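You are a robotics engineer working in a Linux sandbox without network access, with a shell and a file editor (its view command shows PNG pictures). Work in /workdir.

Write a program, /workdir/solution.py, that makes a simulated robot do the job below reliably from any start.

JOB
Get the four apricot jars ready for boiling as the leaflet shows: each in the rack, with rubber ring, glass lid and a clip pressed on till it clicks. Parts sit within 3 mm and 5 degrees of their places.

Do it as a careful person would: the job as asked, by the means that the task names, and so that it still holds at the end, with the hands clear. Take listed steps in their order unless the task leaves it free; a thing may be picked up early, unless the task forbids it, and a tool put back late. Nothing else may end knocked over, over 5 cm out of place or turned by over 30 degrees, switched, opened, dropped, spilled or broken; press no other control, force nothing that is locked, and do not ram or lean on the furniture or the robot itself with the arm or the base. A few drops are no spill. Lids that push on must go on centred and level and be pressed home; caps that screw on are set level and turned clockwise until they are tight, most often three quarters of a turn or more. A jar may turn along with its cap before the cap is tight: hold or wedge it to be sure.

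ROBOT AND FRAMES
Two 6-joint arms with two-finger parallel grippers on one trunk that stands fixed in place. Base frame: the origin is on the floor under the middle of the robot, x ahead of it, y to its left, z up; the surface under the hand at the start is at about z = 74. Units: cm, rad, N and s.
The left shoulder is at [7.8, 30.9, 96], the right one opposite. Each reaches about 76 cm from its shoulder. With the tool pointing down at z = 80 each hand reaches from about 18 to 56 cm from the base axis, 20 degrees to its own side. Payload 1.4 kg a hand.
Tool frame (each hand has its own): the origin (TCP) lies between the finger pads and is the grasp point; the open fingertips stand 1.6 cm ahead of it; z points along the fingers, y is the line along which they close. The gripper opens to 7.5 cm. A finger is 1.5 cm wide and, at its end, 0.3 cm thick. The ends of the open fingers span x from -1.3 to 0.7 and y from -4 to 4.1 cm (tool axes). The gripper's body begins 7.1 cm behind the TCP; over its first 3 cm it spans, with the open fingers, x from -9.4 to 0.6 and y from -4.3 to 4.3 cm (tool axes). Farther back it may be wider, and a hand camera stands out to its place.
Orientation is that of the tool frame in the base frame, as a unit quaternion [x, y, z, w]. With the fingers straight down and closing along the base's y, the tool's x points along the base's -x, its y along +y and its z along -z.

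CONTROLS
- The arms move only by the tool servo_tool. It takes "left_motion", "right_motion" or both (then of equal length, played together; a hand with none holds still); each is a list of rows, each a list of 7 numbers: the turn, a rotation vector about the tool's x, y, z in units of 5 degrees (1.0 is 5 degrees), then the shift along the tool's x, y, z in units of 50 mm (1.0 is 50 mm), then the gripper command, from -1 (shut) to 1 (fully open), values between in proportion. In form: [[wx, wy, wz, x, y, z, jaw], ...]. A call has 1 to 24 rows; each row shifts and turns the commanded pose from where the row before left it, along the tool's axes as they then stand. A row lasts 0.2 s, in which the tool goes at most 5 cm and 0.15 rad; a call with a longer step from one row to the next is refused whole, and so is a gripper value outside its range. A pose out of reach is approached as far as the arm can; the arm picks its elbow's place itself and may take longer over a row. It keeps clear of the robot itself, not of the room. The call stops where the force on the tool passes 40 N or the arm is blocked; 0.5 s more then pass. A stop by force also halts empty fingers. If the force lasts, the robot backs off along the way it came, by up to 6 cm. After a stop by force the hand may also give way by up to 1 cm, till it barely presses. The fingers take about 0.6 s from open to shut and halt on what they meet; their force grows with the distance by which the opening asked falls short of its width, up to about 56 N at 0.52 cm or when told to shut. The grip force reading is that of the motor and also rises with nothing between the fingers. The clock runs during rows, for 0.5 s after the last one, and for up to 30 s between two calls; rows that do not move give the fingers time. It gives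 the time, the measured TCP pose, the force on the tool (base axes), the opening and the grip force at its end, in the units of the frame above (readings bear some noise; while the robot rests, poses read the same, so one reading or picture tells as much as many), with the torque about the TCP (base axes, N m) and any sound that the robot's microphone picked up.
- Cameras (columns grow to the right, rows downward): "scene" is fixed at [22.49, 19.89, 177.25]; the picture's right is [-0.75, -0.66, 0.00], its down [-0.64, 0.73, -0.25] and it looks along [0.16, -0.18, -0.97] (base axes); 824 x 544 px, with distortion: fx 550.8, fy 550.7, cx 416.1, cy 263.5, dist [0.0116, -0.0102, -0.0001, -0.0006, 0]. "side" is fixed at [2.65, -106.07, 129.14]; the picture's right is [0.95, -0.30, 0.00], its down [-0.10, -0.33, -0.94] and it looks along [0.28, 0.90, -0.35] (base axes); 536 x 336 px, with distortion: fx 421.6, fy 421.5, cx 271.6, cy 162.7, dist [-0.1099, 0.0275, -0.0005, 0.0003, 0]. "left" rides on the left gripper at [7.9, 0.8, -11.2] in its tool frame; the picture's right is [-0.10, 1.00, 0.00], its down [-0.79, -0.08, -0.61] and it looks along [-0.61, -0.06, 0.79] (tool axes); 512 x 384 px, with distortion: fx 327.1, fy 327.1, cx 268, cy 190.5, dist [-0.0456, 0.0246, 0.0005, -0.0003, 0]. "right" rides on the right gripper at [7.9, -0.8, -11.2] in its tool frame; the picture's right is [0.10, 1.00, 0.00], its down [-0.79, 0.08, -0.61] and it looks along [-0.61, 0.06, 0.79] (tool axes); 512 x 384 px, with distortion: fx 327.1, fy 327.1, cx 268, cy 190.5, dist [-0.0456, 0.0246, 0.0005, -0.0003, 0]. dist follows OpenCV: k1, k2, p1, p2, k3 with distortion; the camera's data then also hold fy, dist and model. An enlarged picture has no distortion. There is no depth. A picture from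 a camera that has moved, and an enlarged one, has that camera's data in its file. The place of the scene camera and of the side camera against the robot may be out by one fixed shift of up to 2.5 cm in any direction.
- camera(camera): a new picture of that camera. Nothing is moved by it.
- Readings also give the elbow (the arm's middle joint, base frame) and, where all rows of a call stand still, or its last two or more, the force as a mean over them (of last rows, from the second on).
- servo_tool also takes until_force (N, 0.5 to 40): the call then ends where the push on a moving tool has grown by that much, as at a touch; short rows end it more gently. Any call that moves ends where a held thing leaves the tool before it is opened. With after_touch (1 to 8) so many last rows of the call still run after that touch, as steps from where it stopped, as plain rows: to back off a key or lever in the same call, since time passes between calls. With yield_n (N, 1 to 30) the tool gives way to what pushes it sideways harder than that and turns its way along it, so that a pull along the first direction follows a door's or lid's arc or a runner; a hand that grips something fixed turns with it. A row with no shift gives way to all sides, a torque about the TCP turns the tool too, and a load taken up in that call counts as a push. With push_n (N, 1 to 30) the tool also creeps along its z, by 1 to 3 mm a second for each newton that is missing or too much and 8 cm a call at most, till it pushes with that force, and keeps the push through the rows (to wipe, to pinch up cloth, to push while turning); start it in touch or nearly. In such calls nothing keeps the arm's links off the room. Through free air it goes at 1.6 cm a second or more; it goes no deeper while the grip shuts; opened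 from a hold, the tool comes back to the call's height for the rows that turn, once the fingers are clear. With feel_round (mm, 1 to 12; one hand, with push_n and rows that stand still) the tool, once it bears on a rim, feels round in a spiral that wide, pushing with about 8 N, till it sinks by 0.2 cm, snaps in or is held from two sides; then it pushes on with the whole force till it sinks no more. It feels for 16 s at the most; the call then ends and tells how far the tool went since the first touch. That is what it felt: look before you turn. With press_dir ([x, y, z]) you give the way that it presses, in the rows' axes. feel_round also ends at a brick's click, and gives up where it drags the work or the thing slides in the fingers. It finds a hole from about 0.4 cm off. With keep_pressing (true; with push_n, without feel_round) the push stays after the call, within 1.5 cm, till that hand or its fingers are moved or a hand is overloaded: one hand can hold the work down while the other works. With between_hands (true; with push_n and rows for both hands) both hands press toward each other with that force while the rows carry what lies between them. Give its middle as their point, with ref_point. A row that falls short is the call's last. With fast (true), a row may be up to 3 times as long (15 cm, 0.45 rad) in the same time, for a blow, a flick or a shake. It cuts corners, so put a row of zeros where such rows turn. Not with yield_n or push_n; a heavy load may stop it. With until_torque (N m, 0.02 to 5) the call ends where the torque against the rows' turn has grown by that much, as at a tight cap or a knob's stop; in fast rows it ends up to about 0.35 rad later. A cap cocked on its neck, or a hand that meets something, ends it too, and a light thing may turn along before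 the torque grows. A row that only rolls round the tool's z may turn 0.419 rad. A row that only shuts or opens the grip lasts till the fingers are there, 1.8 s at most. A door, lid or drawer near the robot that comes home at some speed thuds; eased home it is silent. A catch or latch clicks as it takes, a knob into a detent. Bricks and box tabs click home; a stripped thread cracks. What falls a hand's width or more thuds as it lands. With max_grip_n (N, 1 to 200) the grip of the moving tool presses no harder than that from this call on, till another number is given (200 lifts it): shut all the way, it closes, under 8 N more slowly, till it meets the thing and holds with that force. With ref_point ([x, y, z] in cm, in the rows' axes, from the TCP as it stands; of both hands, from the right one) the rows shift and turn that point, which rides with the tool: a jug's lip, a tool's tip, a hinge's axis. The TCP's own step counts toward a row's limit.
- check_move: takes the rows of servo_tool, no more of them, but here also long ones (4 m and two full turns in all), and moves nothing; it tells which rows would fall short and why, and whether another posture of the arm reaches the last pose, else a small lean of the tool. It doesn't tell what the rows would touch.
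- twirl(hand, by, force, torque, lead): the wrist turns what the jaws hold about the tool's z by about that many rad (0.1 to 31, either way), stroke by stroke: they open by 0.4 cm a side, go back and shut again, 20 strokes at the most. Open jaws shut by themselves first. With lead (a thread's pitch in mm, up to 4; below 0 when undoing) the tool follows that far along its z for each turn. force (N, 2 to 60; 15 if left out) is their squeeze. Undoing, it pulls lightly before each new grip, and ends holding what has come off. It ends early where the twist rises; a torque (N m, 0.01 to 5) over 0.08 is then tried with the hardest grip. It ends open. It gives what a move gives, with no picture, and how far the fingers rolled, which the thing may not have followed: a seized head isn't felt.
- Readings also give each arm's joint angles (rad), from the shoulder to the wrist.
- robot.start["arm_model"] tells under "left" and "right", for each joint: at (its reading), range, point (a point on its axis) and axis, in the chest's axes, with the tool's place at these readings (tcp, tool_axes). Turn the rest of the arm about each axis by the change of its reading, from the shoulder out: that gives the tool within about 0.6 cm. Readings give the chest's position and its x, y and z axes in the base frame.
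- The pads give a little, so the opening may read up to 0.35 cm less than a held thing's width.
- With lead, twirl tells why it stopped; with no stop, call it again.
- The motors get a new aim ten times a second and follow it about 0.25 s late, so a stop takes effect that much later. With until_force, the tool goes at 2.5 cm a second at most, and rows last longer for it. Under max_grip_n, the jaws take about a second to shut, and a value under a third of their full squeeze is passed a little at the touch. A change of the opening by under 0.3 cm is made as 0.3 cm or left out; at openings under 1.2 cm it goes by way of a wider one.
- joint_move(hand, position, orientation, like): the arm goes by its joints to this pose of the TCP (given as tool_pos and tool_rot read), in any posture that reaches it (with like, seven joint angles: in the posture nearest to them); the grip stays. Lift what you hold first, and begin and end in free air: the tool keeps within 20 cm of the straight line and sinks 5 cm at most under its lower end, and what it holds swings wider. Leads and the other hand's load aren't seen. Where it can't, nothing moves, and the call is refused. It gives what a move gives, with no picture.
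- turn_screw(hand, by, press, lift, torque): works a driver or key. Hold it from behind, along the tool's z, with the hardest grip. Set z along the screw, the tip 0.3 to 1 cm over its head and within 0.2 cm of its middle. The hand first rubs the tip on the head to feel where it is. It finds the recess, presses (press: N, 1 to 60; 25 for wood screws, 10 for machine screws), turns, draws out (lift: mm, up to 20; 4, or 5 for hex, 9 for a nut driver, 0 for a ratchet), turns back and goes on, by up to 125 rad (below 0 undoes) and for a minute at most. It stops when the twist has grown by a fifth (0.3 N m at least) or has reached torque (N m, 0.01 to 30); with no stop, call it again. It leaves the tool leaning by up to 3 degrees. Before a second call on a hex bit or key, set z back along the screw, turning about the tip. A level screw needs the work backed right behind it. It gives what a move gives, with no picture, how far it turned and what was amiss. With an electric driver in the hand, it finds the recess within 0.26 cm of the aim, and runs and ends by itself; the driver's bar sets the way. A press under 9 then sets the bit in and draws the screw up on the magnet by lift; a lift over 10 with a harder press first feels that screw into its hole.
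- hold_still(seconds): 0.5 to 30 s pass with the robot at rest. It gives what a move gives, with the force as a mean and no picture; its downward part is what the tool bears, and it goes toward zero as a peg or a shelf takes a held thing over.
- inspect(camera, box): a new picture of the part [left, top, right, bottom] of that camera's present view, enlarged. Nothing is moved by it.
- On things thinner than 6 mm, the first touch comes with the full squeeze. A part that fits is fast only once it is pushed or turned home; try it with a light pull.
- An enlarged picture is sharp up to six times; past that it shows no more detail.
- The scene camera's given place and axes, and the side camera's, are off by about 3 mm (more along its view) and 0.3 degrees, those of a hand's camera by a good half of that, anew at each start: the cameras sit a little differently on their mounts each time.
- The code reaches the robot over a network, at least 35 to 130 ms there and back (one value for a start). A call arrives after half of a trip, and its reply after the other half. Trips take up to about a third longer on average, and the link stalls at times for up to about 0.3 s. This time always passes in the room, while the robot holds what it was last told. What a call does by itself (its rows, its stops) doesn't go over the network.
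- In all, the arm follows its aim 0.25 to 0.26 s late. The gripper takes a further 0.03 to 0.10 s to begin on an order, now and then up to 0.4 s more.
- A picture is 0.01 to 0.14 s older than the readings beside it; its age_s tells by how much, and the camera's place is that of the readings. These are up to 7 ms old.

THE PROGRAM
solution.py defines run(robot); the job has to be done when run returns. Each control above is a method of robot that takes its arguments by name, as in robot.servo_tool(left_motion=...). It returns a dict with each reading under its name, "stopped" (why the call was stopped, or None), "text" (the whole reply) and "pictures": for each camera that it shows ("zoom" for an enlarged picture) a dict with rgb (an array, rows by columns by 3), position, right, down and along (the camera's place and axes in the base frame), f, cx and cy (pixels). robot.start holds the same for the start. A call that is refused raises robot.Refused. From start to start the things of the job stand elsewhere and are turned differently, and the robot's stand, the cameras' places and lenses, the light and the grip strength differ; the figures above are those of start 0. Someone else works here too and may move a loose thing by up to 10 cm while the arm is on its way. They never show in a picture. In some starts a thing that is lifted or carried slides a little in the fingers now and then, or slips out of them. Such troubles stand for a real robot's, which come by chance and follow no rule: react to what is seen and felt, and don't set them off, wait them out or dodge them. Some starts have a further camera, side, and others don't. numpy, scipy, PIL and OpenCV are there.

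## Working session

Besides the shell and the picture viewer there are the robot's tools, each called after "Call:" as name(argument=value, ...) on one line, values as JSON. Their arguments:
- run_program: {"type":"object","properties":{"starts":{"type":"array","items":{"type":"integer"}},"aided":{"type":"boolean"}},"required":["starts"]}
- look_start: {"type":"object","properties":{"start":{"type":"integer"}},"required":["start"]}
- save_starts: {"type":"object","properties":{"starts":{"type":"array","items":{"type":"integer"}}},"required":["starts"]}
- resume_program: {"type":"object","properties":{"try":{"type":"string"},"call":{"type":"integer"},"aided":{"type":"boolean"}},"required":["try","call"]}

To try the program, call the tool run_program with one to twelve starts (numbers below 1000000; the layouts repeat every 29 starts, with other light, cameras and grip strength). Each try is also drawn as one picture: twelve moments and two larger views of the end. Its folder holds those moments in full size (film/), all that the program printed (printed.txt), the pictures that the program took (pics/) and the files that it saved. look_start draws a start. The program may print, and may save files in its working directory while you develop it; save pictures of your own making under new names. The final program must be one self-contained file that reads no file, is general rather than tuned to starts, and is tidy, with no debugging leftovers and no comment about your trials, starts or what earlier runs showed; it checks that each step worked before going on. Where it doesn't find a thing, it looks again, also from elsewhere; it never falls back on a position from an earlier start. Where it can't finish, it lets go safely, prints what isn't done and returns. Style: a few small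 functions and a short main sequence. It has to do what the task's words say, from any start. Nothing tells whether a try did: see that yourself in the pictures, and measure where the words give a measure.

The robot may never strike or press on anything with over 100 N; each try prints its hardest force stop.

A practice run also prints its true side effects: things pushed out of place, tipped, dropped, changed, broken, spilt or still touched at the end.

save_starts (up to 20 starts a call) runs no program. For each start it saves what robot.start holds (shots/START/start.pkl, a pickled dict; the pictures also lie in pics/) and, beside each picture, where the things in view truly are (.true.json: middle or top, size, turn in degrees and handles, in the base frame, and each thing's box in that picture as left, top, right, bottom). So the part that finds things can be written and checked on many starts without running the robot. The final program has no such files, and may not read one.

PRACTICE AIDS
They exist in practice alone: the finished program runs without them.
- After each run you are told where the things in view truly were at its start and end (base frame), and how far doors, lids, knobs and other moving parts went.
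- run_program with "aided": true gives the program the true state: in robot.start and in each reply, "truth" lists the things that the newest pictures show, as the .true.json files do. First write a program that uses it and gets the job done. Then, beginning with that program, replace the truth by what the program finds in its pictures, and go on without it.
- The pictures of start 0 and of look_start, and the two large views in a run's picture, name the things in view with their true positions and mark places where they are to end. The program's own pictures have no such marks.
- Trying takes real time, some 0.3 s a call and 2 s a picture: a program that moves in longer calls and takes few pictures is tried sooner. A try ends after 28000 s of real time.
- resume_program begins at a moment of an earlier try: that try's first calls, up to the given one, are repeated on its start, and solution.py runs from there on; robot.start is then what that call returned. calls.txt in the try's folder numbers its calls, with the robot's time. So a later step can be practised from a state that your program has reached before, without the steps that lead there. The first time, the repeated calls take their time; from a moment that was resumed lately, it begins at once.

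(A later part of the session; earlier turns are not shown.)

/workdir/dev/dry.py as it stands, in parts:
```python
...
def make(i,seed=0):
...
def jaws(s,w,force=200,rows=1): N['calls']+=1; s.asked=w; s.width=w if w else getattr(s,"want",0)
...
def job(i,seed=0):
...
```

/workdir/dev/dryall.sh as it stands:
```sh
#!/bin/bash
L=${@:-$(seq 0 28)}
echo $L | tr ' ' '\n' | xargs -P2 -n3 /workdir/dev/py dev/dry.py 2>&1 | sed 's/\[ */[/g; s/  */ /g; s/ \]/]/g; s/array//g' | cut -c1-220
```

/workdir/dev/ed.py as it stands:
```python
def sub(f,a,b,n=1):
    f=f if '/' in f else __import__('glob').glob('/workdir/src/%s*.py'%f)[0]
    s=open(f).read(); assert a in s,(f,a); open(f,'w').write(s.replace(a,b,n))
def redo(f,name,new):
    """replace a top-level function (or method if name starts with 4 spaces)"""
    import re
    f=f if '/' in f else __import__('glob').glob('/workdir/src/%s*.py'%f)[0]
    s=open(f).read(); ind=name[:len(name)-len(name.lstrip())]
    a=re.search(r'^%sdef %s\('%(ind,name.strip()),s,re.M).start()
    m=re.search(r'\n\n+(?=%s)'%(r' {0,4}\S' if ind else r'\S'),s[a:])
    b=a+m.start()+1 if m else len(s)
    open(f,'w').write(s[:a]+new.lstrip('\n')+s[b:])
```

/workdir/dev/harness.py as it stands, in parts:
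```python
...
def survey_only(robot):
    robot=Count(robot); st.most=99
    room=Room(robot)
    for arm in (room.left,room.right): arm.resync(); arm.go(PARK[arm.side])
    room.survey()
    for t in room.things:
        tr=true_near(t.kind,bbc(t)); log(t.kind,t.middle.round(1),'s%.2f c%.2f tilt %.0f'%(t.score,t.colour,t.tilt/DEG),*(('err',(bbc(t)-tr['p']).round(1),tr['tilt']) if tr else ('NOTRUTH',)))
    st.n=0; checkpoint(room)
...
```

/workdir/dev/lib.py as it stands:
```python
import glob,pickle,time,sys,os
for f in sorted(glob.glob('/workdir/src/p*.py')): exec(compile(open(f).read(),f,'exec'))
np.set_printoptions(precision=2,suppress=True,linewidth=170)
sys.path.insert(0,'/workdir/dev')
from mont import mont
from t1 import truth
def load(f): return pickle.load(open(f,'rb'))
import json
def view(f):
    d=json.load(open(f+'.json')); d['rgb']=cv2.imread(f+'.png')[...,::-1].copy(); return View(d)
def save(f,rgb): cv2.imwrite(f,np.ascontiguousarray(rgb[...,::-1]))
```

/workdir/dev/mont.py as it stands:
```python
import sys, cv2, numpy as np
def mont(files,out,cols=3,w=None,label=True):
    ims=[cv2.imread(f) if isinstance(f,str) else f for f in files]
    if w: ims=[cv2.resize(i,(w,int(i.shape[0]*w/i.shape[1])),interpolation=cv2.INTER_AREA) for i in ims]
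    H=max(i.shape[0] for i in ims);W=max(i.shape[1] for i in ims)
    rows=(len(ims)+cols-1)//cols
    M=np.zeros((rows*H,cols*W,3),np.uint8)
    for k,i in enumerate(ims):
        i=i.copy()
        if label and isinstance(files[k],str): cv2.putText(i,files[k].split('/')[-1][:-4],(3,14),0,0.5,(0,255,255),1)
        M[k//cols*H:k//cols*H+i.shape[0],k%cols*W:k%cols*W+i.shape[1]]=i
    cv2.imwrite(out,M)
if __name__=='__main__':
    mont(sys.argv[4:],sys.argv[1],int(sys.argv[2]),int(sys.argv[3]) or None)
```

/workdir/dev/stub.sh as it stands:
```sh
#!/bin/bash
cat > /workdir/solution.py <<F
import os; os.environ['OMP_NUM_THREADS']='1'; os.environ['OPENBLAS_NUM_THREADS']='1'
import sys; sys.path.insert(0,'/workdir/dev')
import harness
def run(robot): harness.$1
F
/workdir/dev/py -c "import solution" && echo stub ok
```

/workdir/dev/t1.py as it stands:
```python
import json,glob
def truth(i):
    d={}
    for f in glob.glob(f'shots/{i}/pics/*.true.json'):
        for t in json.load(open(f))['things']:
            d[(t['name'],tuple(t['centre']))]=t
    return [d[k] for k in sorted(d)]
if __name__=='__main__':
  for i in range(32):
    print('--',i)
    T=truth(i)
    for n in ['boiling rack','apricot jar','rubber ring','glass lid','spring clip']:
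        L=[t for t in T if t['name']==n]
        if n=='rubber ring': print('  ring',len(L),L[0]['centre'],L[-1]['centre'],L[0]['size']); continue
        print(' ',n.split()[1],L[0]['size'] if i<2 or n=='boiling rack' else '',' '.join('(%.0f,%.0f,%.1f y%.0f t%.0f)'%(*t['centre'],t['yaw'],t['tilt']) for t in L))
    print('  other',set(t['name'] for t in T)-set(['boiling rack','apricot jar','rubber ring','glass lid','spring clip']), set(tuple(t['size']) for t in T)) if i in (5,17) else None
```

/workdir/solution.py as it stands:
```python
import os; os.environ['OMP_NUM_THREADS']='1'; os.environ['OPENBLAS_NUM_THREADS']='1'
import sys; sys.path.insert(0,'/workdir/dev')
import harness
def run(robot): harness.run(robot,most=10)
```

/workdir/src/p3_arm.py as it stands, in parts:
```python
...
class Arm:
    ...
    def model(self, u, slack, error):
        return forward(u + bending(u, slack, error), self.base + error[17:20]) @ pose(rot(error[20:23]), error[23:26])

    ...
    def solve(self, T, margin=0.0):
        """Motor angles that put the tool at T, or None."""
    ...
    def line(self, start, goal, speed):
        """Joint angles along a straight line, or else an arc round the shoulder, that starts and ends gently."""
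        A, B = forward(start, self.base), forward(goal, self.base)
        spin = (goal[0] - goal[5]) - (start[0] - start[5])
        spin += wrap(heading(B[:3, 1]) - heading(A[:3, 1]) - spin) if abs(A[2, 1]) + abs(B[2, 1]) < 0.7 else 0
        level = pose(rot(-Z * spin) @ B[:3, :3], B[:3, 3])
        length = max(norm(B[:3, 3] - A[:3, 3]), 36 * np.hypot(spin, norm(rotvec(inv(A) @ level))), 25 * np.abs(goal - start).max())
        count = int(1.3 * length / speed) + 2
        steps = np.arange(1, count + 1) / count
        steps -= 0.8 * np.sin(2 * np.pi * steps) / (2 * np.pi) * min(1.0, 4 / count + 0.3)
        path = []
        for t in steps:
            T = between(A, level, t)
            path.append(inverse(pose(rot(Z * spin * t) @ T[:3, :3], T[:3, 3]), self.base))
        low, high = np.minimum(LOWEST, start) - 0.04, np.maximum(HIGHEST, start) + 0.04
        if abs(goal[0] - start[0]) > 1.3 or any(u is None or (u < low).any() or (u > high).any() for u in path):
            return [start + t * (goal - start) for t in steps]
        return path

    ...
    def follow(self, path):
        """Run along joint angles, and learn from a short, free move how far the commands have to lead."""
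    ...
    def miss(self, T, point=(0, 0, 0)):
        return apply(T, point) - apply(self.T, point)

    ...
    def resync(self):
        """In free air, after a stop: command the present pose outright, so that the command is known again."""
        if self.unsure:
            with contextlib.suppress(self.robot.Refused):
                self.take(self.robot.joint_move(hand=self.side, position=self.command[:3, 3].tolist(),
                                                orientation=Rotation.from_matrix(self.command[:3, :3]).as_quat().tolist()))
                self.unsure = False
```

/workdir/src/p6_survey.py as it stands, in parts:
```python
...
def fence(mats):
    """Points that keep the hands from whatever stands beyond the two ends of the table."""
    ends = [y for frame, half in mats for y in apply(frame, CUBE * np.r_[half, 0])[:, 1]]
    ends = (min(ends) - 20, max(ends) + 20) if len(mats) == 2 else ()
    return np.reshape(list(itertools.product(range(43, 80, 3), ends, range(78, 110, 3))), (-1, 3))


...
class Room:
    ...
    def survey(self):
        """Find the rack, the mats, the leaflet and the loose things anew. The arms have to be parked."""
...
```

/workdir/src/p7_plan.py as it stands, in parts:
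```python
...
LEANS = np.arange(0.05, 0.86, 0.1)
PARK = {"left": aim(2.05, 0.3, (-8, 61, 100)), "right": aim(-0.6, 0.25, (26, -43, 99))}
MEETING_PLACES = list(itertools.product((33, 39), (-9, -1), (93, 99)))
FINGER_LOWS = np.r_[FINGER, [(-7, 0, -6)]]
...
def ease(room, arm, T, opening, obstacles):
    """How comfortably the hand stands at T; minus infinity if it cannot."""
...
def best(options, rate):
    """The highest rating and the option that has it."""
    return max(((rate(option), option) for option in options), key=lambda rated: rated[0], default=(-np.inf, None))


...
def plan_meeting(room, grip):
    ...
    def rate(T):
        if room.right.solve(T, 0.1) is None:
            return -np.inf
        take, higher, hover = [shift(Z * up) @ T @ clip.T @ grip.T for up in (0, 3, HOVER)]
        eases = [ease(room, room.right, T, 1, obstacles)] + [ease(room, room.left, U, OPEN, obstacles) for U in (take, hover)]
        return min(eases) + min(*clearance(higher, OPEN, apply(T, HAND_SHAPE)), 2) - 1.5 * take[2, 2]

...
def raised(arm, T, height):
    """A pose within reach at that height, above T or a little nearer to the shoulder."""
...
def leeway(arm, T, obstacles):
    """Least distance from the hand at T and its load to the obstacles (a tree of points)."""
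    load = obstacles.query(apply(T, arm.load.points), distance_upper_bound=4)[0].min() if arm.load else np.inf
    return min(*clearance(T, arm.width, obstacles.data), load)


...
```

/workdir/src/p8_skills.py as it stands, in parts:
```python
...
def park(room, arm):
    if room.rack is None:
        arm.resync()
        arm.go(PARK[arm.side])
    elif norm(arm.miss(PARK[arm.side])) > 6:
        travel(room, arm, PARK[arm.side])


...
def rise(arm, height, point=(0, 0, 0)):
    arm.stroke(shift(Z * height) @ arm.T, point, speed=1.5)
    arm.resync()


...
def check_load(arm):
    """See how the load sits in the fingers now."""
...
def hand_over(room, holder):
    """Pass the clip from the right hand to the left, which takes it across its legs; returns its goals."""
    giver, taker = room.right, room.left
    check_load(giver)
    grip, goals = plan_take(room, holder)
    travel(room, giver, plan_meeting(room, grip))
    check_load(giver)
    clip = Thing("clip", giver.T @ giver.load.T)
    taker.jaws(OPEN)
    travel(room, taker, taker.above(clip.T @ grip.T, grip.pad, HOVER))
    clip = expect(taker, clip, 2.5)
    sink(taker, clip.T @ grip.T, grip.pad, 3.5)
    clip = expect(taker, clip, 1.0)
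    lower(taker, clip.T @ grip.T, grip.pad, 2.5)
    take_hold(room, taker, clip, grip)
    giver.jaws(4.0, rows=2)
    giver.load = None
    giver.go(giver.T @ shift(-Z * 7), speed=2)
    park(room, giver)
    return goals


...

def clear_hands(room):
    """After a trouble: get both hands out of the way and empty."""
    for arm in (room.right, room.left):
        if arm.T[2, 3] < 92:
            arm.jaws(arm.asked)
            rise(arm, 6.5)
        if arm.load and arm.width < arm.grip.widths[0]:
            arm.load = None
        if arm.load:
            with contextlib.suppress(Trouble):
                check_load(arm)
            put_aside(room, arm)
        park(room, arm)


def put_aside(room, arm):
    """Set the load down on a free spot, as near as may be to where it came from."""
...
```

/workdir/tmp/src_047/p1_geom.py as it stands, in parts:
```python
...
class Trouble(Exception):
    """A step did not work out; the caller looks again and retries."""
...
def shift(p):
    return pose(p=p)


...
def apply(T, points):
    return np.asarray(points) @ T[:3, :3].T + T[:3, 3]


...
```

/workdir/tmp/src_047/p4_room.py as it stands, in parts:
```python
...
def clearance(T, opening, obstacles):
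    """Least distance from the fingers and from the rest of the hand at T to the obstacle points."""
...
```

```bash
cd /workdir; sed -i 's/s.width=w if w else s.want/s.width=w if w else getattr(s,"want",0)/' dev/dry.py; cat > tmp/a.py <<'E'
import dry, lib
from lib import *
G=lib.__dict__
_t=G['travel']; n=[0]
def travel(room,arm,goal):
    try: _t(room,arm,goal)
    except Trouble as e:
        n[0]+=1
        if n[0]<3:
            print(e,arm.T[:3,3],arm.u,'->',goal[:3,3],arm.solve(goal,-0.04))
            obstacles=cKDTree(np.r_[room.obstacles(), apply(arm.other.T, HAND_SHAPE)])
            for height in (0,96,106):
                vias = [via for T in (arm.T, goal) if T[2, 3] < height - 1 for via in raised(arm, T, height)]
                path=arm.path(vias+[goal]); Ts=[arm.model(u,arm.slack,arm.error) for u in path]; g=[leeway(arm,T,obstacles) for T in Ts]; k=int(np.argmin(g))
                print('  ',height,len(vias),len(path),k,'%.1f'%g[k],Ts[k][:3,3],path[k],clearance(Ts[k],arm.width,obstacles.data))
        raise
G['travel']=travel
for i in (28,12,7): n[0]=0; dry.job(i)
E
dev/py tmp/a.py 2>&1 | cut -c1-190
```

```text
the left hand has no clear way [ -8.  61. 100.] [ 1.99  0.15  1.57  1.12 -0.02 -0.05] -> [60.6 31.8 86.6] [ 0.03  0.98  0.84  0.91 -0.01 -0.02]
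   0 0 30 18 -1.1 [44.41 60.55 92.53] [ 0.67  0.71  1.08  0.98 -0.01 -0.03] (np.float64(0.013594363302285473), np.float64(-1.0733750361258858))
   96 1 33 17 -1.1 [43.4  58.26 98.38] [ 0.65  0.63  0.99  1.16 -0.01 -0.03] (np.float64(-1.1407542379562718), np.float64(0.10436766278431797))
   106 2 42 22 1.1 [ 45.81  58.36 105.74] [ 0.62  0.46  1.04  0.99 -0.01 -0.03] (np.float64(1.1255562123228695), np.float64(6.1621998080899605))
the left hand has no clear way [ -8.  61. 100.] [ 1.99  0.15  1.57  1.12 -0.02 -0.05] -> [60.6 31.8 86.6] [ 0.03  0.98  0.84  0.91 -0.01 -0.02]
   0 0 30 18 -1.1 [44.41 60.55 92.53] [ 0.67  0.71  1.08  0.98 -0.01 -0.03] (np.float64(0.013594363302285473), np.float64(-1.0733750361258858))
   96 1 33 17 -1.1 [43.4  58.26 98.38] [ 0.65  0.63  0.99  1.16 -0.01 -0.03] (np.float64(-1.1407542379562718), np.float64(0.10436766278431797))
   106 2 42 22 1.1 [ 45.81  58.36 105.74] [ 0.62  0.46  1.04  0.99 -0.01 -0.03] (np.float64(1.1255562123228695), np.float64(6.1621998080899605))
-- 28 {'moves': 17, 'calls': 353, 'rows': 1526} 21s 
  ! jar 3 the left hand has no clear way pick/approach/travel/travel  
  ! jar 1 the left hand has no clear way pick/approach/travel/travel  
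  ! jar 2 the left hand has no clear way pick/approach/travel/travel  
  ! jar 0 the left hand has no clear way pick/approach/travel/travel  
   poor view true_seat ring 0.66
the left hand has no clear way [55.94 10.71 90.04] [-0.36  0.77  1.11  0.75  0.06  0.12] -> [ -8.  61. 100.] [ 1.99  0.15  1.57  1.12 -0.02 -0.05]
   0 0 36 14 -1.5 [45.61 54.47 94.85] [0.56 0.53 1.29 0.89 0.03 0.05] (np.float64(-0.012575905464873305), np.float64(-1.4835547358166536))
   96 1 40 18 -1.0 [45.61 54.47 98.54] [0.56 0.54 1.13 1.04 0.03 0.05] (np.float64(-0.0160561626692024), np.float64(-1.01191068212467))
   106 2 47 23 -0.3 [ 39.64  59.8  106.1 ] [0.73 0.44 0.99 1.19 0.02 0.04] (np.float64(-0.2878098894425234), np.float64(5.877095606382035))
the left hand has no clear way [57.89 -0.52 89.57] [-0.6   1.01  0.76  0.76 -0.36 -0.53] -> [ -8.  61. 100.] [ 1.99  0.15  1.57  1.12 -0.02 -0.05]
   0 0 35 15 -1.2 [47.41 57.97 95.7 ] [ 0.55  0.63  1.12  0.92 -0.21 -0.32] (np.float64(-0.1942757754832134), np.float64(-1.1700279104885483))
   96 1 38 19 -0.9 [43.97 58.22 98.75] [ 0.6   0.52  1.16  0.99 -0.21 -0.31] (np.float64(-0.6584193130434235), np.float64(-0.9485709232488491))
   106 2 47 22 -0.1 [ 50.48  54.32 105.02] [ 0.45  0.44  1.13  0.84 -0.24 -0.32] (np.float64(-0.14083419814520237), np.float64(3.818458892178861))
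-- 12 {'moves': 17, 'calls': 327, 'rows': 1266} 16s 
  ! lid 2 the left hand has no clear way park/travel/travel  
  ! clip 1 the left hand has no clear way park/travel/travel  
  ! clip 0 the left hand has no clear way park/travel/travel 
the right hand has no clear way [ 39.66 -27.43  79.91] [ 0.13  0.21  2.54 -0.27  0.16  0.21] -> [39.07 -2.26 99.  ] [ 0.29  0.49  2.25 -1.17 -1.15  1.57]
   0 0 36 16 -2.6 [ 39.39 -15.77  88.75] [ 0.11  0.26  2.05  0.45 -0.56  0.44] (np.float64(9.0), np.float64(-2.552330750245277))
   96 1 45 29 -2.1 [ 39.3  -12.09  97.83] [ 0.13  0.2   1.88  0.63 -0.81  0.54] (np.float64(9.0), np.float64(-2.122047353044622))
   106 2 52 37 -0.4 [ 39.21  -7.95 106.  ] [ 0.17  0.14  1.83  0.47 -1.05  0.8 ] (np.float64(9.0), np.float64(-0.4000271880430484))
-- 7 {'moves': 16, 'calls': 373, 'rows': 1467} 19s 
  ! clip 2 the right hand has no clear way hand_over/travel/travel 
```

```bash
cd /workdir; cat > tmp/e.py <<'E'
from ed import *
sub('p3','''        if abs(goal[0] - start[0]) > 1.3 or any(''','''        if any(''')
sub('p3','''"""Joint angles along a straight line, or else an arc round the shoulder, that starts and ends gently."""''','''"""Joint angles along a straight line, or else a curve within reach, that starts and ends gently."""''')
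sub('p7','''"left": aim(2.05, 0.3, (-8, 61, 100)), "right": aim(-0.6, 0.25, (26, -43, 99))}
''','''"left": aim(1.5, 0.3, (10, 60, 100)), "right": aim(-0.6, 0.25, (26, -43, 99))}
OUT_OF_SIGHT = aim(2.1, 0.3, (-10, 61, 100))
''')
sub('p9','''    room.survey()
''','''    room.left.go(OUT_OF_SIGHT)
    room.survey()
    park(room, room.left)
''')
E
dev/py tmp/e.py; sed -i 's/for i in (28,12,7)/for i in (7,21,3)/' tmp/a.py; dev/py tmp/a.py 2>&1 | cut -c1-190
```

```text
the right hand has no clear way [ 39.66 -27.43  79.91] [ 0.13  0.21  2.54 -0.27  0.16  0.21] -> [39.07 -2.26 99.  ] [ 0.29  0.49  2.25 -1.17 -1.15  1.57]
   0 0 36 16 -2.6 [ 39.39 -15.77  88.75] [ 0.11  0.26  2.05  0.45 -0.56  0.44] (np.float64(9.0), np.float64(-2.552330750245277))
   96 1 45 29 -2.1 [ 39.3  -12.09  97.83] [ 0.13  0.2   1.88  0.63 -0.81  0.54] (np.float64(9.0), np.float64(-2.122047353044622))
   106 2 52 37 -0.4 [ 39.21  -7.95 106.  ] [ 0.17  0.14  1.83  0.47 -1.05  0.8 ] (np.float64(9.0), np.float64(-0.4000271880430484))
-- 7 {'moves': 16, 'calls': 372, 'rows': 1457} 20s 
  ! clip 2 the right hand has no clear way hand_over/travel/travel 
the right hand has no clear way [38.19 -9.2  99.07] [ 0.11  0.42  2.35 -1.16 -1.34  1.53] -> [ 26. -43.  99.] [-0.58 -0.19  1.94  1.14  0.01  0.02]
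   0 0 31 3 -3.3 [ 37.1  -12.22  99.06] [ 0.02  0.22  2.28 -0.24 -1.34  0.96] (np.float64(6.556728927893487), np.float64(-3.3301025298145284))
   96 0 31 3 -3.3 [ 37.1  -12.22  99.06] [ 0.02  0.22  2.28 -0.24 -1.34  0.96] (np.float64(6.556728927893487), np.float64(-3.3301025298145284))
   106 2 40 10 -3.9 [ 44.63 -13.61 106.22] [-0.01  0.14  2.16 -0.47 -1.11  1.27] (np.float64(8.122745994561406), np.float64(-3.920207742039521))
-- 21 {'moves': 17, 'calls': 405, 'rows': 1727} 16s 
  ! clip 2 the right hand has no clear way hand_over/park/travel/travel 
-- 3 {'moves': 19, 'calls': 455, 'rows': 2020} 16s 
   poor view true_seat ring 0.66
```

```bash
cd /workdir; cat > tmp/e.py <<'E'
from ed import *
redo('p7','travel','''def straight_ways(arm, goal):
    """Paths to a pose: the direct one, and others that go up first and come down last."""
    for height in (0, 86, 91, 96, 101, 106):
        vias = [via for T in (arm.T, goal) if T[2, 3] < height - 1 for via in raised(arm, T, height)]
        if vias or not height:
            yield arm.path(vias + [goal])


def roundabout_ways(arm, goal):
    """Paths to a pose by way of raised postures that are picked at random."""
    up, down = [raised(arm, T, 92) if T[2, 3] < 91 else [] for T in (arm.T, goal)]
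    middle = (arm.u + arm.path([goal])[-1]) / 2
    for u in np.clip(middle + RANDOM.normal(0, 0.4, (80, 6)), LOWEST + 0.2, HIGHEST - 0.2):
        via = arm.model(u, arm.slack, arm.error)
        if 92 < via[2, 3] < 110 and via[2, 2] < 0.1:
            with contextlib.suppress(Trouble):
                yield arm.path(up + [via] + down + [goal])


def travel(room, arm, goal):
    """Go to a pose by a way that keeps the hand and its load clear of everything."""
    if norm(arm.T - goal) < 0.01:
        return
    arm.resync()
    obstacles = cKDTree(np.r_[room.obstacles(), apply(arm.other.T, HAND_SHAPE)])

    def rate(path):
        gaps = np.array([leeway(arm, arm.model(u, arm.slack, arm.error), obstacles)
                         for a, b in zip([arm.u] + path, path) for u in ((a + b) / 2, b)])
        clear = gaps.min() >= min(0.6, gaps[0], gaps[-1]) - 0.3
        return -(np.maximum(3 - gaps, 0) ** 3).sum() - 0.1 * len(path) if clear else -np.inf

    rating, path = best(straight_ways(arm, goal), rate)
    if rating == -np.inf:
        rating, path = best(roundabout_ways(arm, goal), rate)
    if rating == -np.inf:
        raise Trouble("the %s hand has no clear way" % arm.side)
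    if arm.follow(path) or norm(arm.miss(goal)) > 3:
        raise Trouble("the %s hand was held up on its way" % arm.side)
''')
E
dev/py tmp/e.py; time dev/dryall.sh 2>&1 | grep -v "poor view true_seat ring" | cut -c1-150 | sed "s/'//g" | paste -sd' ' | fold -w 200
```

```text
-- 3 {moves: 19, calls: 455, rows: 2020} 22s  -- 0 {moves: 19, calls: 443, rows: 1904} 25s  -- 4 {moves: 16, calls: 399, rows: 1770} 22s -- 1 {moves: 17, calls: 384, rows: 1634} 21s   ! clip 0 the cli
p cannot be set down as it is held set_down/carry  -- 5 {moves: 16, calls: 393, rows: 1635} 23s -- 2 {moves: 17, calls: 394, rows: 1619} 24s -- 9 {moves: 17, calls: 424, rows: 1814} 18s  -- 6 {moves: 
19, calls: 452, rows: 1972} 22s -- 10 {moves: 18, calls: 445, rows: 1887} 18s  -- 7 {moves: 16, calls: 402, rows: 1663} 23s -- 11 {moves: 16, calls: 400, rows: 1744} 20s -- 8 {moves: 16, calls: 400, r
ows: 1733} 20s -- 12 {moves: 18, calls: 446, rows: 1914} 20s -- 15 {moves: 21, calls: 502, rows: 2218} 22s -- 13 {moves: 18, calls: 437, rows: 1828} 21s -- 16 {moves: 18, calls: 438, rows: 1956} 27s  
-- 14 {moves: 17, calls: 409, rows: 1837} 26s -- 17 {moves: 17, calls: 427, rows: 1799} 22s  -- 18 {moves: 17, calls: 423, rows: 1911} 24s -- 21 {moves: 17, calls: 405, rows: 1727} 21s   ! clip 2 the 
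right hand has no clear way hand_over/park/travel  -- 19 {moves: 18, calls: 444, rows: 1941} 20s -- 22 {moves: 18, calls: 430, rows: 1884} 26s -- 20 {moves: 16, calls: 397, rows: 1670} 26s  -- 23 {mov
es: 17, calls: 380, rows: 1539} 25s   ! clip 2 the clip cannot be set down as it is held set_down/carry  -- 24 {moves: 18, calls: 432, rows: 1889} 25s  -- 27 {moves: 16, calls: 399, rows: 1714} 24s --
 25 {moves: 17, calls: 422, rows: 1796} 23s -- 28 {moves: 17, calls: 416, rows: 1816} 26s  -- 26 {moves: 17, calls: 410, rows: 1794} 25s
real	5m39.624s
user	10m51.879s
sys	0m0.783s
```

```bash
cd /workdir; ls shots/*/pics/000_side.png | wc -l; dev/py dev/mont.py tmp/o.png 2 700 shots/21/pics/000_scene.png shots/7/pics/000_scene.png $(ls shots/{21,7,19,10}/pics/000_side.png 2>/dev/null | head -2); dev/py -c "
import dry
from lib import *
for i in (21,7,19,10): r=dry.make(i); print(i,np.unique(fence(r.mats)[:,1]))"
```

```text
32
21 [-35.33  72.33]
7 [-35.33  72.83]
19 [-30.83  77.33]
10 [-50.5   57.33]
```

View /workdir/tmp/o.png

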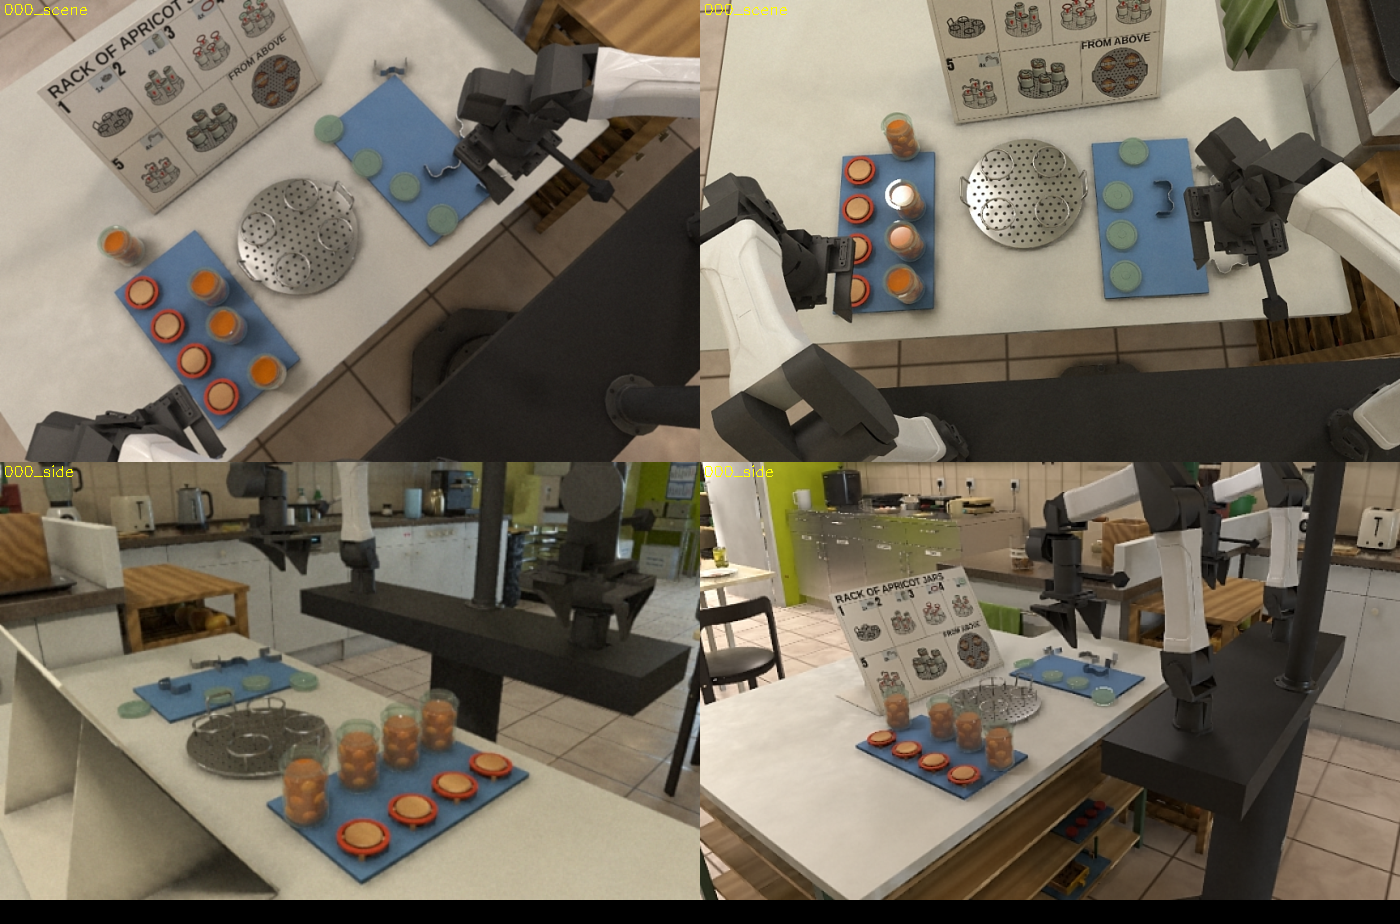

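```bash
cd /workdir; cat > tmp/e.py <<'E'
from ed import *
sub('p7','''MEETING_PLACES = list(itertools.product((33, 39), (-9, -1), (93, 99)))''','''MEETING_PLACES = list(itertools.product((33, 39), (-9, -1, 7), (93, 99)))
BACK_OUT = shift(-Z * 7)''')
sub('p7','''        eases = [ease(room, room.right, T, 1, obstacles)] + [ease(room, room.left, U, OPEN, obstacles) for U in (take, hover)]
''','''        eases = [ease(room, room.right, T, 1, obstacles), *[ease(room, room.left, U, OPEN, obstacles) for U in (take, hover)],
                 2 + 0.4 * clearance(T @ BACK_OUT, 4, obstacles)[1]]
''')
sub('p8','''giver.go(giver.T @ shift(-Z * 7), speed=2)''','''giver.go(giver.T @ BACK_OUT, speed=2)''')
redo('p8','clear_hands','''def clear_hand(room, arm):
    """Get a hand empty and out of the way."""
    if arm.T[2, 3] < 92:
        arm.jaws(arm.asked)
        rise(arm, 6.5)
    if arm.load and arm.width < arm.grip.widths[0]:
        arm.load = None
    if arm.load:
        with contextlib.suppress(Trouble):
            check_load(arm)
        put_aside(room, arm)
    park(room, arm)


def clear_hands(room):
    """Clear the right hand first, unless the left one is in its way."""
    with contextlib.suppress(Trouble):
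        clear_hand(room, room.right)
    clear_hand(room, room.left)
    clear_hand(room, room.right)
''')
E
dev/py tmp/e.py; V=1 dev/py dev/dry.py 21 19 2>&1 | grep "HO\|--\|!" | cut -c1-150; V=1 dev/py dev/dry.py 1 | tail -9 | cut -c1-150;  V=1 dev/py dev/dry.py 23 | tail -9 | cut -c1-150
```

```text
-- 21 {'moves': 17, 'calls': 421, 'rows': 1831} 23s 
    HO [33.  6. 93.] yaw 0 lean 75 take yaw -90 lean 35 0.35 
    HO [33.  6. 93.] yaw 0 lean 75 take yaw -90 lean 35 0.35 
    HO [39.  6. 99.] yaw 30 lean 90 take yaw -60 lean 32 0.55 
    HO [33.  6. 93.] yaw 0 lean 75 take yaw -90 lean 35 0.35
-- 19 {'moves': 18, 'calls': 442, 'rows': 1912} 22s 
    HO [33.  6. 93.] yaw 0 lean 75 take yaw -90 lean 41 0.45 
    HO [33.  6. 93.] yaw 15 lean 77 take yaw -75 lean 41 0.45 
    HO [33.  6. 99.] yaw -2 lean 90 take yaw -75 lean 20 0.35 
    HO [33.  6. 93.] yaw 0 lean 75 take yaw -90 lean 35 0.35
clip 3 right [ 41. -17.  75.] t98 yaw 19 lean 16 r3.5 
    HO [33.  6. 93.] yaw 0 lean 75 take yaw -90 lean 35 0.35 
clip 1 right [ 50. -19.  75.] t90 yaw 122 lean 9 r3.5 
    HO [33.  6. 93.] yaw 0 lean 75 take yaw -90 lean 35 0.35 
clip 2 right [ 39. -10.  76.] t90 yaw 72 lean 3 r8.6 to [ 38. -10.  76.] yaw -38 lean 3 
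clip 2 right [ 38. -10.  76.] t90 yaw 52 lean 14 r4.8 
    HO [33.  6. 93.] yaw 0 lean 75 take yaw -90 lean 35 0.35 
clip 0 right [ 63. -12.  75.] t92 yaw -13 lean 24 r6.2 to [ 38. -10.  76.] yaw 142 lean 23 
  ! clip 0 the clip cannot be set down as it is held set_down/carry 
clip 3 right [40. -8. 76.] t90 yaw 31 lean 14 r4.9 
    HO [33.  6. 93.] yaw 0 lean 75 take yaw -90 lean 35 0.35 
clip 1 right [ 25. -17.  75.] t90 yaw -36 lean 24 r1.2 
    HO [33.  6. 93.] yaw 0 lean 75 take yaw -90 lean 35 0.35 
clip 2 right [19. -7. 75.] t99 yaw 48 lean 24 r5.3 to [39. -8. 76.] yaw 13 lean 30 
  ! clip 2 the clip cannot be set down as it is held set_down/carry  
clip 0 right [ 30. -12.  76.] t90 yaw 72 lean 3 r8.6 to [38. -8. 76.] yaw -36 lean 3 
clip 0 right [38. -8. 76.] t90 yaw 54 lean 14 r4.8 
    HO [33.  6. 93.] yaw 0 lean 75 take yaw -90 lean 35 0.35
```

```bash
cd /workdir; cp -r src tmp/src_050; dev/stub.sh 'run(robot,most=12)'; df -h /workdir | tail -1; du -sh runs
```

```text
stub ok
/dev/vda        252G  7.9G   74G  10% /
6.1G	runs
```

Call:
run_program(starts=[81,87,68,95,61,79,82], aided=true)

```text
start 81: the program ran to its end; ended at 1256 s after 693 calls; force stops 0; side effects: none; picture: runs/050_start81/film.png
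truly, at the start (base frame, cm): boiling rack middle [40.0, 19.0, 76.4], turned -90.0 degrees; apricot jar middle [23.8, 38.7, 79.0], turned -90.0 degrees; rubber ring middle [23.8, 48.5, 75.9], turned -90.0 degrees; glass lid middle [23.6, 0.6, 75.4], turned -88.0 degrees; apricot jar middle [31.6, 38.7, 79.0], turned -90.0 degrees; rubber ring middle [31.6, 48.5, 75.9], turned -90.0 degrees; glass lid middle [31.4, 0.8, 75.4], turned -88.0 degrees; apricot jar middle [39.4, 38.7, 79.0], turned -90.0 degrees; rubber ring middle [39.4, 48.5, 75.9], turned -90.0 degrees; glass lid middle [39.2, 1.0, 75.4], turned -88.0 degrees; apricot jar middle [47.6, 40.2, 79.0], turned 7.0 degrees; rubber ring middle [47.2, 48.5, 75.9], turned -90.0 degrees; glass lid middle [54.0, 1.1, 74.6], turned 117.0 degrees; spring clip middle [19.0, -7.4, 75.4], turned -132.0 degrees; spring clip middle [30.5, -12.3, 75.6], turned 162.0 degrees; spring clip middle [40.1, -8.0, 75.6], turned -149.0 degrees
truly, at the end (base frame, cm): boiling rack middle [40.0, 19.0, 76.4], turned -90.0 degrees; apricot jar middle [35.0, 24.1, 79.1], turned -56.0 degrees; rubber ring middle [35.0, 24.1, 82.5], turned 176.0 degrees; glass lid middle [35.0, 24.1, 83.3], turned -42.0 degrees; apricot jar middle [35.1, 13.9, 79.1], turned -153.0 degrees; rubber ring middle [35.1, 13.9, 82.5], turned -103.0 degrees; glass lid middle [45.0, 14.1, 83.3], turned -60.0 degrees; apricot jar middle [45.0, 24.0, 79.1], turned -99.0 degrees; rubber ring middle [45.0, 24.0, 82.5], turned -117.0 degrees; glass lid middle [45.0, 24.1, 83.3], turned -65.0 degrees; apricot jar middle [45.1, 14.1, 79.1], turned -21.0 degrees; rubber ring middle [45.1, 14.1, 82.5], turned -126.0 degrees; glass lid middle [35.1, 14.0, 83.3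], turned 69.0 degrees; spring clip middle [19.0, -7.4, 75.4], turned -132.0 degrees; spring clip middle [35.1, 13.9, 83.2], turned -90.0 degrees; spring clip middle [45.1, 14.1, 83.2], turned -90.0 degrees

start 87: the program ran to its end; ended at 1424 s after 840 calls; force stops 0; side effects: none; picture: runs/050_start87/film.png
truly, at the start (base frame, cm): boiling rack middle [45.1, 9.7, 76.4], turned -94.0 degrees; apricot jar middle [28.8, 28.7, 79.0], turned -90.0 degrees; rubber ring middle [28.7, 38.5, 75.9], turned -90.0 degrees; glass lid middle [25.5, -6.9, 75.1], turned -57.0 degrees; apricot jar middle [36.6, 28.7, 79.0], turned -90.0 degrees; rubber ring middle [36.5, 38.5, 75.9], turned -90.0 degrees; glass lid middle [36.6, -10.5, 75.4], turned -90.0 degrees; apricot jar middle [44.6, 30.6, 79.0], turned 167.0 degrees; rubber ring middle [44.3, 38.5, 75.9], turned -90.0 degrees; glass lid middle [44.4, -10.5, 75.4], turned -90.0 degrees; apricot jar middle [60.2, 29.8, 76.8], turned -85.0 degrees; rubber ring middle [52.1, 38.5, 75.9], turned -90.0 degrees; glass lid middle [66.7, -13.1, 74.6], turned -11.0 degrees; spring clip middle [49.9, -28.2, 75.4], turned 46.0 degrees; spring clip middle [37.4, -24.8, 75.6], turned 56.0 degrees; spring clip middle [29.2, -21.0, 75.6], turned -46.0 degrees
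truly, at the end (base frame, cm): boiling rack middle [45.1, 9.7, 76.4], turned -94.0 degrees; apricot jar middle [39.8, 5.0, 79.1], turned -179.0 degrees; rubber ring middle [40.4, 15.1, 82.5], turned 167.0 degrees; glass lid middle [39.7, 4.9, 83.3], turned -10.0 degrees; apricot jar middle [49.8, 4.4, 79.1], turned -129.0 degrees; rubber ring middle [49.7, 4.5, 82.5], turned -142.0 degrees; glass lid middle [49.7, 4.5, 83.3], turned -81.0 degrees; apricot jar middle [50.4, 14.3, 79.1], turned 144.0 degrees; rubber ring middle [50.4, 14.4, 82.5], turned -121.0 degrees; glass lid middle [50.4, 14.4, 83.3], turned -80.0 degrees; apricot jar middle [40.4, 15.1, 79.1], turned -64.0 degrees; rubber ring middle [39.7, 5.0, 82.5], turned -129.0 degrees; glass lid middle [40.3, 15.1, 83.3], turned -12.0 degrees; spring clip middle [39.8, 5.0, 83.2], turned -94.0 degrees; spring clip middle [50.4, 14.3, 83.2], turned -95.0 degrees; spring clip middle [49.7, 4.4, 83.2], turned -95.0 degrees

start 68: the program ran to its end; ended at 2515 s after 1575 calls; force stops 0; side effects: none; picture: runs/050_start68/film.png
truly, at the start (base frame, cm): boiling rack middle [57.5, 3.8, 76.4], turned -86.0 degrees; apricot jar middle [38.8, 23.7, 79.0], turned -90.0 degrees; rubber ring middle [38.8, 33.5, 75.9], turned -90.0 degrees; glass lid middle [38.7, -10.7, 75.2], turned -176.0 degrees; apricot jar middle [46.6, 23.7, 79.0], turned -90.0 degrees; rubber ring middle [46.6, 33.5, 75.9], turned -90.0 degrees; glass lid middle [46.6, -15.5, 75.4], turned -90.0 degrees; apricot jar middle [54.4, 23.7, 79.0], turned -90.0 degrees; rubber ring middle [54.4, 33.5, 75.9], turned -90.0 degrees; glass lid middle [55.0, -14.7, 75.4], turned 110.0 degrees; apricot jar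 middle [63.8, 25.1, 79.0], turned -150.0 degrees; rubber ring middle [62.2, 33.5, 75.9], turned -90.0 degrees; glass lid middle [69.0, -20.5, 74.6], turned 111.0 degrees; spring clip middle [45.4, -28.2, 75.6], turned 1.0 degrees; spring clip middle [59.9, -24.4, 75.6], turned 105.0 degrees; spring clip middle [48.0, -35.2, 74.8], turned 162.0 degrees
truly, at the end (base frame, cm): boiling rack middle [57.5, 3.8, 76.4], turned -86.0 degrees; apricot jar middle [62.9, -0.9, 79.1], turned -111.0 degrees; glass lid middle [62.2, 9.3, 83.3], turned -156.0 degrees; apricot jar middle [52.8, -1.6, 79.1], turned -119.0 degrees; rubber ring middle [62.9, -0.8, 82.5], turned -96.0 degrees; glass lid middle [63.0, -0.8, 83.3], turned -50.0 degrees; apricot jar middle [62.2, 9.2, 79.1], turned -98.0 degrees; rubber ring middle [52.2, 8.3, 82.5], turned -120.0 degrees; glass lid middle [52.8, -1.7, 83.3], turned 132.0 degrees; apricot jar middle [52.2, 8.4, 79.1], turned -173.0 degrees; rubber ring middle [62.3, 9.2, 82.5], turned -101.0 degrees; glass lid middle [52.1, 8.3, 83.3], turned 133.0 degrees; spring clip middle [62.2, 9.2, 83.2], turned -88.0 degrees; spring clip middle [62.9, -0.9, 83.2], turned 93.0 degrees; spring clip middle [52.2, 8.4, 83.2], turned 94.0 degrees; spring clip middle [52.8, -1.6, 83.2], turned 94.0 degrees

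start 95: the program ran to its end; ended at 1283 s after 743 calls; force stops 0; side effects: none; picture: runs/050_start95/film.png
truly, at the start (base frame, cm): boiling rack middle [51.8, 12.5, 76.4], turned -90.0 degrees; apricot jar middle [32.8, 34.9, 79.0], turned -94.0 degrees; rubber ring middle [33.5, 44.6, 75.9], turned -94.0 degrees; glass lid middle [30.8, -2.7, 75.3], turned -156.0 degrees; apricot jar middle [40.6, 34.3, 79.0], turned -94.0 degrees; rubber ring middle [41.3, 44.1, 75.9], turned -94.0 degrees; glass lid middle [40.4, -6.3, 75.4], turned -89.0 degrees; apricot jar middle [48.4, 33.8, 79.0], turned -94.0 degrees; rubber ring middle [49.1, 43.5, 75.9], turned -94.0 degrees; glass lid middle [48.2, -6.2, 75.4], turned -89.0 degrees; apricot jar middle [65.9, 40.2, 78.2], turned 178.0 degrees; rubber ring middle [56.9, 43.0, 75.9], turned -94.0 degrees; glass lid middle [66.6, -12.1, 74.6], turned 104.0 degrees; spring clip middle [36.8, -13.7, 75.6], turned 121.0 degrees; spring clip middle [40.8, -21.9, 75.5], turned -118.0 degrees; spring clip middle [44.4, -14.1, 75.6], turned 150.0 degrees
truly, at the end (base frame, cm): boiling rack middle [51.8, 12.5, 76.4], turned -90.0 degrees; apricot jar middle [56.8, 7.4, 79.1], turned -150.0 degrees; rubber ring middle [46.8, 17.4, 82.5], turned -126.0 degrees; glass lid middle [56.6, 17.5, 83.3], turned -110.0 degrees; apricot jar middle [46.8, 7.5, 79.1], turned -128.0 degrees; rubber ring middle [46.8, 7.5, 82.5], turned -137.0 degrees; glass lid middle [56.9, 7.5, 83.3], turned -70.0 degrees; apricot jar middle [56.6, 17.5, 79.1], turned -111.0 degrees; rubber ring middle [56.6, 17.4, 82.5], turned -123.0 degrees; glass lid middle [46.8, 7.5, 83.3], turned -98.0 degrees; apricot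 jar middle [46.8, 17.3, 79.1], turned 163.0 degrees; rubber ring middle [56.9, 7.4, 82.5], turned -109.0 degrees; glass lid middle [46.8, 17.3, 83.3], turned 113.0 degrees; spring clip middle [46.8, 7.5, 83.2], turned -90.0 degrees; spring clip middle [46.8, 17.3, 83.2], turned -90.0 degrees; spring clip middle [56.6, 17.5, 83.2], turned -89.0 degrees

start 61: the program did not end by itself; ended at 69 s after 32 calls; force stops 0; side effects: none; picture: runs/050_start61/film.png
truly, at the start (base frame, cm): boiling rack middle [54.9, 2.4, 76.4], turned -90.0 degrees; apricot jar middle [38.8, 23.7, 79.0], turned -90.0 degrees; rubber ring middle [38.8, 33.5, 75.9], turned -90.0 degrees; glass lid middle [35.4, -13.3, 75.2], turned 155.0 degrees; apricot jar middle [46.6, 23.7, 79.0], turned -90.0 degrees; rubber ring middle [46.6, 33.5, 75.9], turned -90.0 degrees; glass lid middle [45.3, -19.4, 75.4], turned -2.0 degrees; apricot jar middle [54.4, 23.7, 79.0], turned -90.0 degrees; rubber ring middle [54.4, 33.5, 75.9], turned -90.0 degrees; glass lid middle [54.8, -15.9, 75.4], turned -90.0 degrees; apricot jar middle [62.2, 23.7, 79.0], turned -90.0 degrees; rubber ring middle [62.2, 33.5, 75.9], turned -90.0 degrees; glass lid middle [75.4, -22.1, 74.6], turned 175.0 degrees; spring clip middle [48.3, -32.9, 75.2], turned 10.0 degrees; spring clip middle [56.4, -25.3, 75.6], turned -28.0 degrees; spring clip middle [37.2, -35.8, 74.8], turned 8.0 degrees
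truly, at the end (base frame, cm): boiling rack middle [54.9, 2.4, 76.4], turned -90.0 degrees; apricot jar middle [38.8, 23.7, 79.0], turned -90.0 degrees; rubber ring middle [38.8, 33.5, 75.9], turned -90.0 degrees; glass lid middle [35.4, -13.3, 75.2], turned 155.0 degrees; apricot jar middle [46.6, 23.7, 79.0], turned -90.0 degrees; rubber ring middle [46.6, 33.5, 75.9], turned -90.0 degrees; glass lid middle [45.3, -19.4, 75.4], turned -2.0 degrees; apricot jar middle [54.4, 23.7, 79.0], turned -90.0 degrees; rubber ring middle [54.4, 33.5, 75.9], turned -90.0 degrees; glass lid middle [54.8, -15.9, 75.4], turned -90.0 degrees; apricot jar middle [62.2, 23.7, 79.0], turned -90.0 degrees; rubber ring middle [62.2, 33.5, 75.9], turned -90.0 degrees; glass lid middle [75.4, -22.1, 74.6], turned 175.0 degrees; spring clip middle [48.3, -32.9, 75.2], turned 10.0 degrees; spring clip middle [56.4, -25.3, 75.6], turned -28.0 degrees; spring clip middle [37.2, -35.8, 74.8], turned 8.0 degrees

start 79: the program ran to its end; ended at 1161 s after 694 calls; force stops 0; side effects: none; picture: runs/050_start79/film.png
truly, at the start (base frame, cm): boiling rack middle [52.7, 20.6, 76.4], turned -90.0 degrees; apricot jar middle [36.5, 39.9, 79.0], turned 113.0 degrees; rubber ring middle [38.8, 48.5, 75.9], turned -90.0 degrees; glass lid middle [37.3, -1.5, 75.4], turned -117.0 degrees; apricot jar middle [46.9, 40.4, 79.0], turned -98.0 degrees; rubber ring middle [46.6, 48.5, 75.9], turned -90.0 degrees; glass lid middle [46.6, -0.5, 75.4], turned -90.0 degrees; apricot jar middle [54.4, 38.7, 79.0], turned -90.0 degrees; rubber ring middle [54.4, 48.5, 75.9], turned -90.0 degrees; glass lid middle [54.9, 1.7, 75.4], turned -14.0 degrees; apricot jar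 middle [70.6, 46.1, 78.2], turned 76.0 degrees; rubber ring middle [62.2, 48.5, 75.9], turned -90.0 degrees; glass lid middle [65.2, 2.6, 75.2], turned 5.0 degrees; spring clip middle [36.9, -14.6, 75.6], turned -81.0 degrees; spring clip middle [45.0, -8.9, 75.6], turned -104.0 degrees; spring clip middle [67.5, -15.9, 75.2], turned -125.0 degrees
truly, at the end (base frame, cm): boiling rack middle [52.6, 20.6, 76.4], turned -90.0 degrees; apricot jar middle [57.6, 15.7, 79.1], turned 88.0 degrees; rubber ring middle [47.6, 15.8, 82.5], turned -125.0 degrees; glass lid middle [57.7, 15.7, 83.3], turned -72.0 degrees; apricot jar middle [57.6, 25.6, 79.1], turned -116.0 degrees; rubber ring middle [57.5, 25.6, 82.5], turned -113.0 degrees; glass lid middle [57.5, 25.6, 83.3], turned -46.0 degrees; apricot jar middle [47.5, 15.7, 79.1], turned -115.0 degrees; rubber ring middle [57.7, 15.6, 82.5], turned -119.0 degrees; glass lid middle [47.6, 15.8, 83.3], turned 4.0 degrees; apricot jar middle [47.8, 25.7, 79.1], turned 57.0 degrees; rubber ring middle [47.8, 25.7, 82.5], turned -111.0 degrees; glass lid middle [47.7, 25.8, 83.3], turned 9.0 degrees; spring clip middle [57.6, 25.6, 83.2], turned -90.0 degrees; spring clip middle [57.6, 15.7, 83.2], turned -90.0 degrees; spring clip middle [47.8, 25.7, 83.2], turned -90.0 degrees

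start 82: the program ran to its end; ended at 953 s after 605 calls; force stops 0; side effects: none; picture: runs/050_start82/film.png
truly, at the start (base frame, cm): boiling rack middle [41.9, 14.5, 76.4], turned 173.0 degrees; apricot jar middle [23.8, 33.7, 79.0], turned -90.0 degrees; rubber ring middle [23.8, 43.5, 75.9], turned -90.0 degrees; glass lid middle [23.7, -3.5, 75.4], turned 82.0 degrees; apricot jar middle [31.6, 33.7, 79.0], turned -90.0 degrees; rubber ring middle [31.6, 43.5, 75.9], turned -90.0 degrees; glass lid middle [31.6, -5.5, 75.4], turned -90.0 degrees; apricot jar middle [39.4, 33.7, 79.0], turned -90.0 degrees; rubber ring middle [39.4, 43.5, 75.9], turned -90.0 degrees; glass lid middle [39.4, -5.5, 75.4], turned -90.0 degrees; apricot jar middle [47.2, 33.7, 79.0], turned -90.0 degrees; rubber ring middle [47.2, 43.5, 75.9], turned -90.0 degrees; glass lid middle [53.2, -7.1, 75.1], turned 114.0 degrees; spring clip middle [41.6, -24.1, 74.8], turned 158.0 degrees; spring clip middle [35.4, -13.0, 75.6], turned 26.0 degrees; spring clip middle [28.1, -24.4, 74.8], turned -139.0 degrees
truly, at the end (base frame, cm): boiling rack middle [41.9, 14.5, 76.4], turned 173.0 degrees; apricot jar middle [37.7, 20.0, 79.1], turned -159.0 degrees; rubber ring middle [37.7, 19.9, 82.5], turned 134.0 degrees; glass lid middle [23.7, -3.5, 75.4], turned 82.0 degrees; apricot jar middle [36.4, 10.3, 79.1], turned -128.0 degrees; rubber ring middle [36.5, 10.3, 82.5], turned -134.0 degrees; glass lid middle [31.4, 2.5, 74.6], turned 12.0 degrees; apricot jar middle [47.6, 18.8, 79.1], turned -100.0 degrees; rubber ring middle [50.4, 13.8, 76.3], turned 55.0 degrees; glass lid middle [39.4, -5.5, 75.4], turned -90.0 degrees; apricot jar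 middle [46.3, 9.0, 79.1], turned -128.0 degrees; rubber ring middle [47.6, 18.8, 82.5], turned -123.0 degrees; glass lid middle [53.2, -7.1, 75.1], turned 114.0 degrees; spring clip middle [41.6, -24.1, 74.8], turned 158.0 degrees; spring clip middle [35.4, -13.0, 75.6], turned 26.0 degrees; spring clip middle [28.1, -24.4, 74.8], turned -139.0 degrees
```

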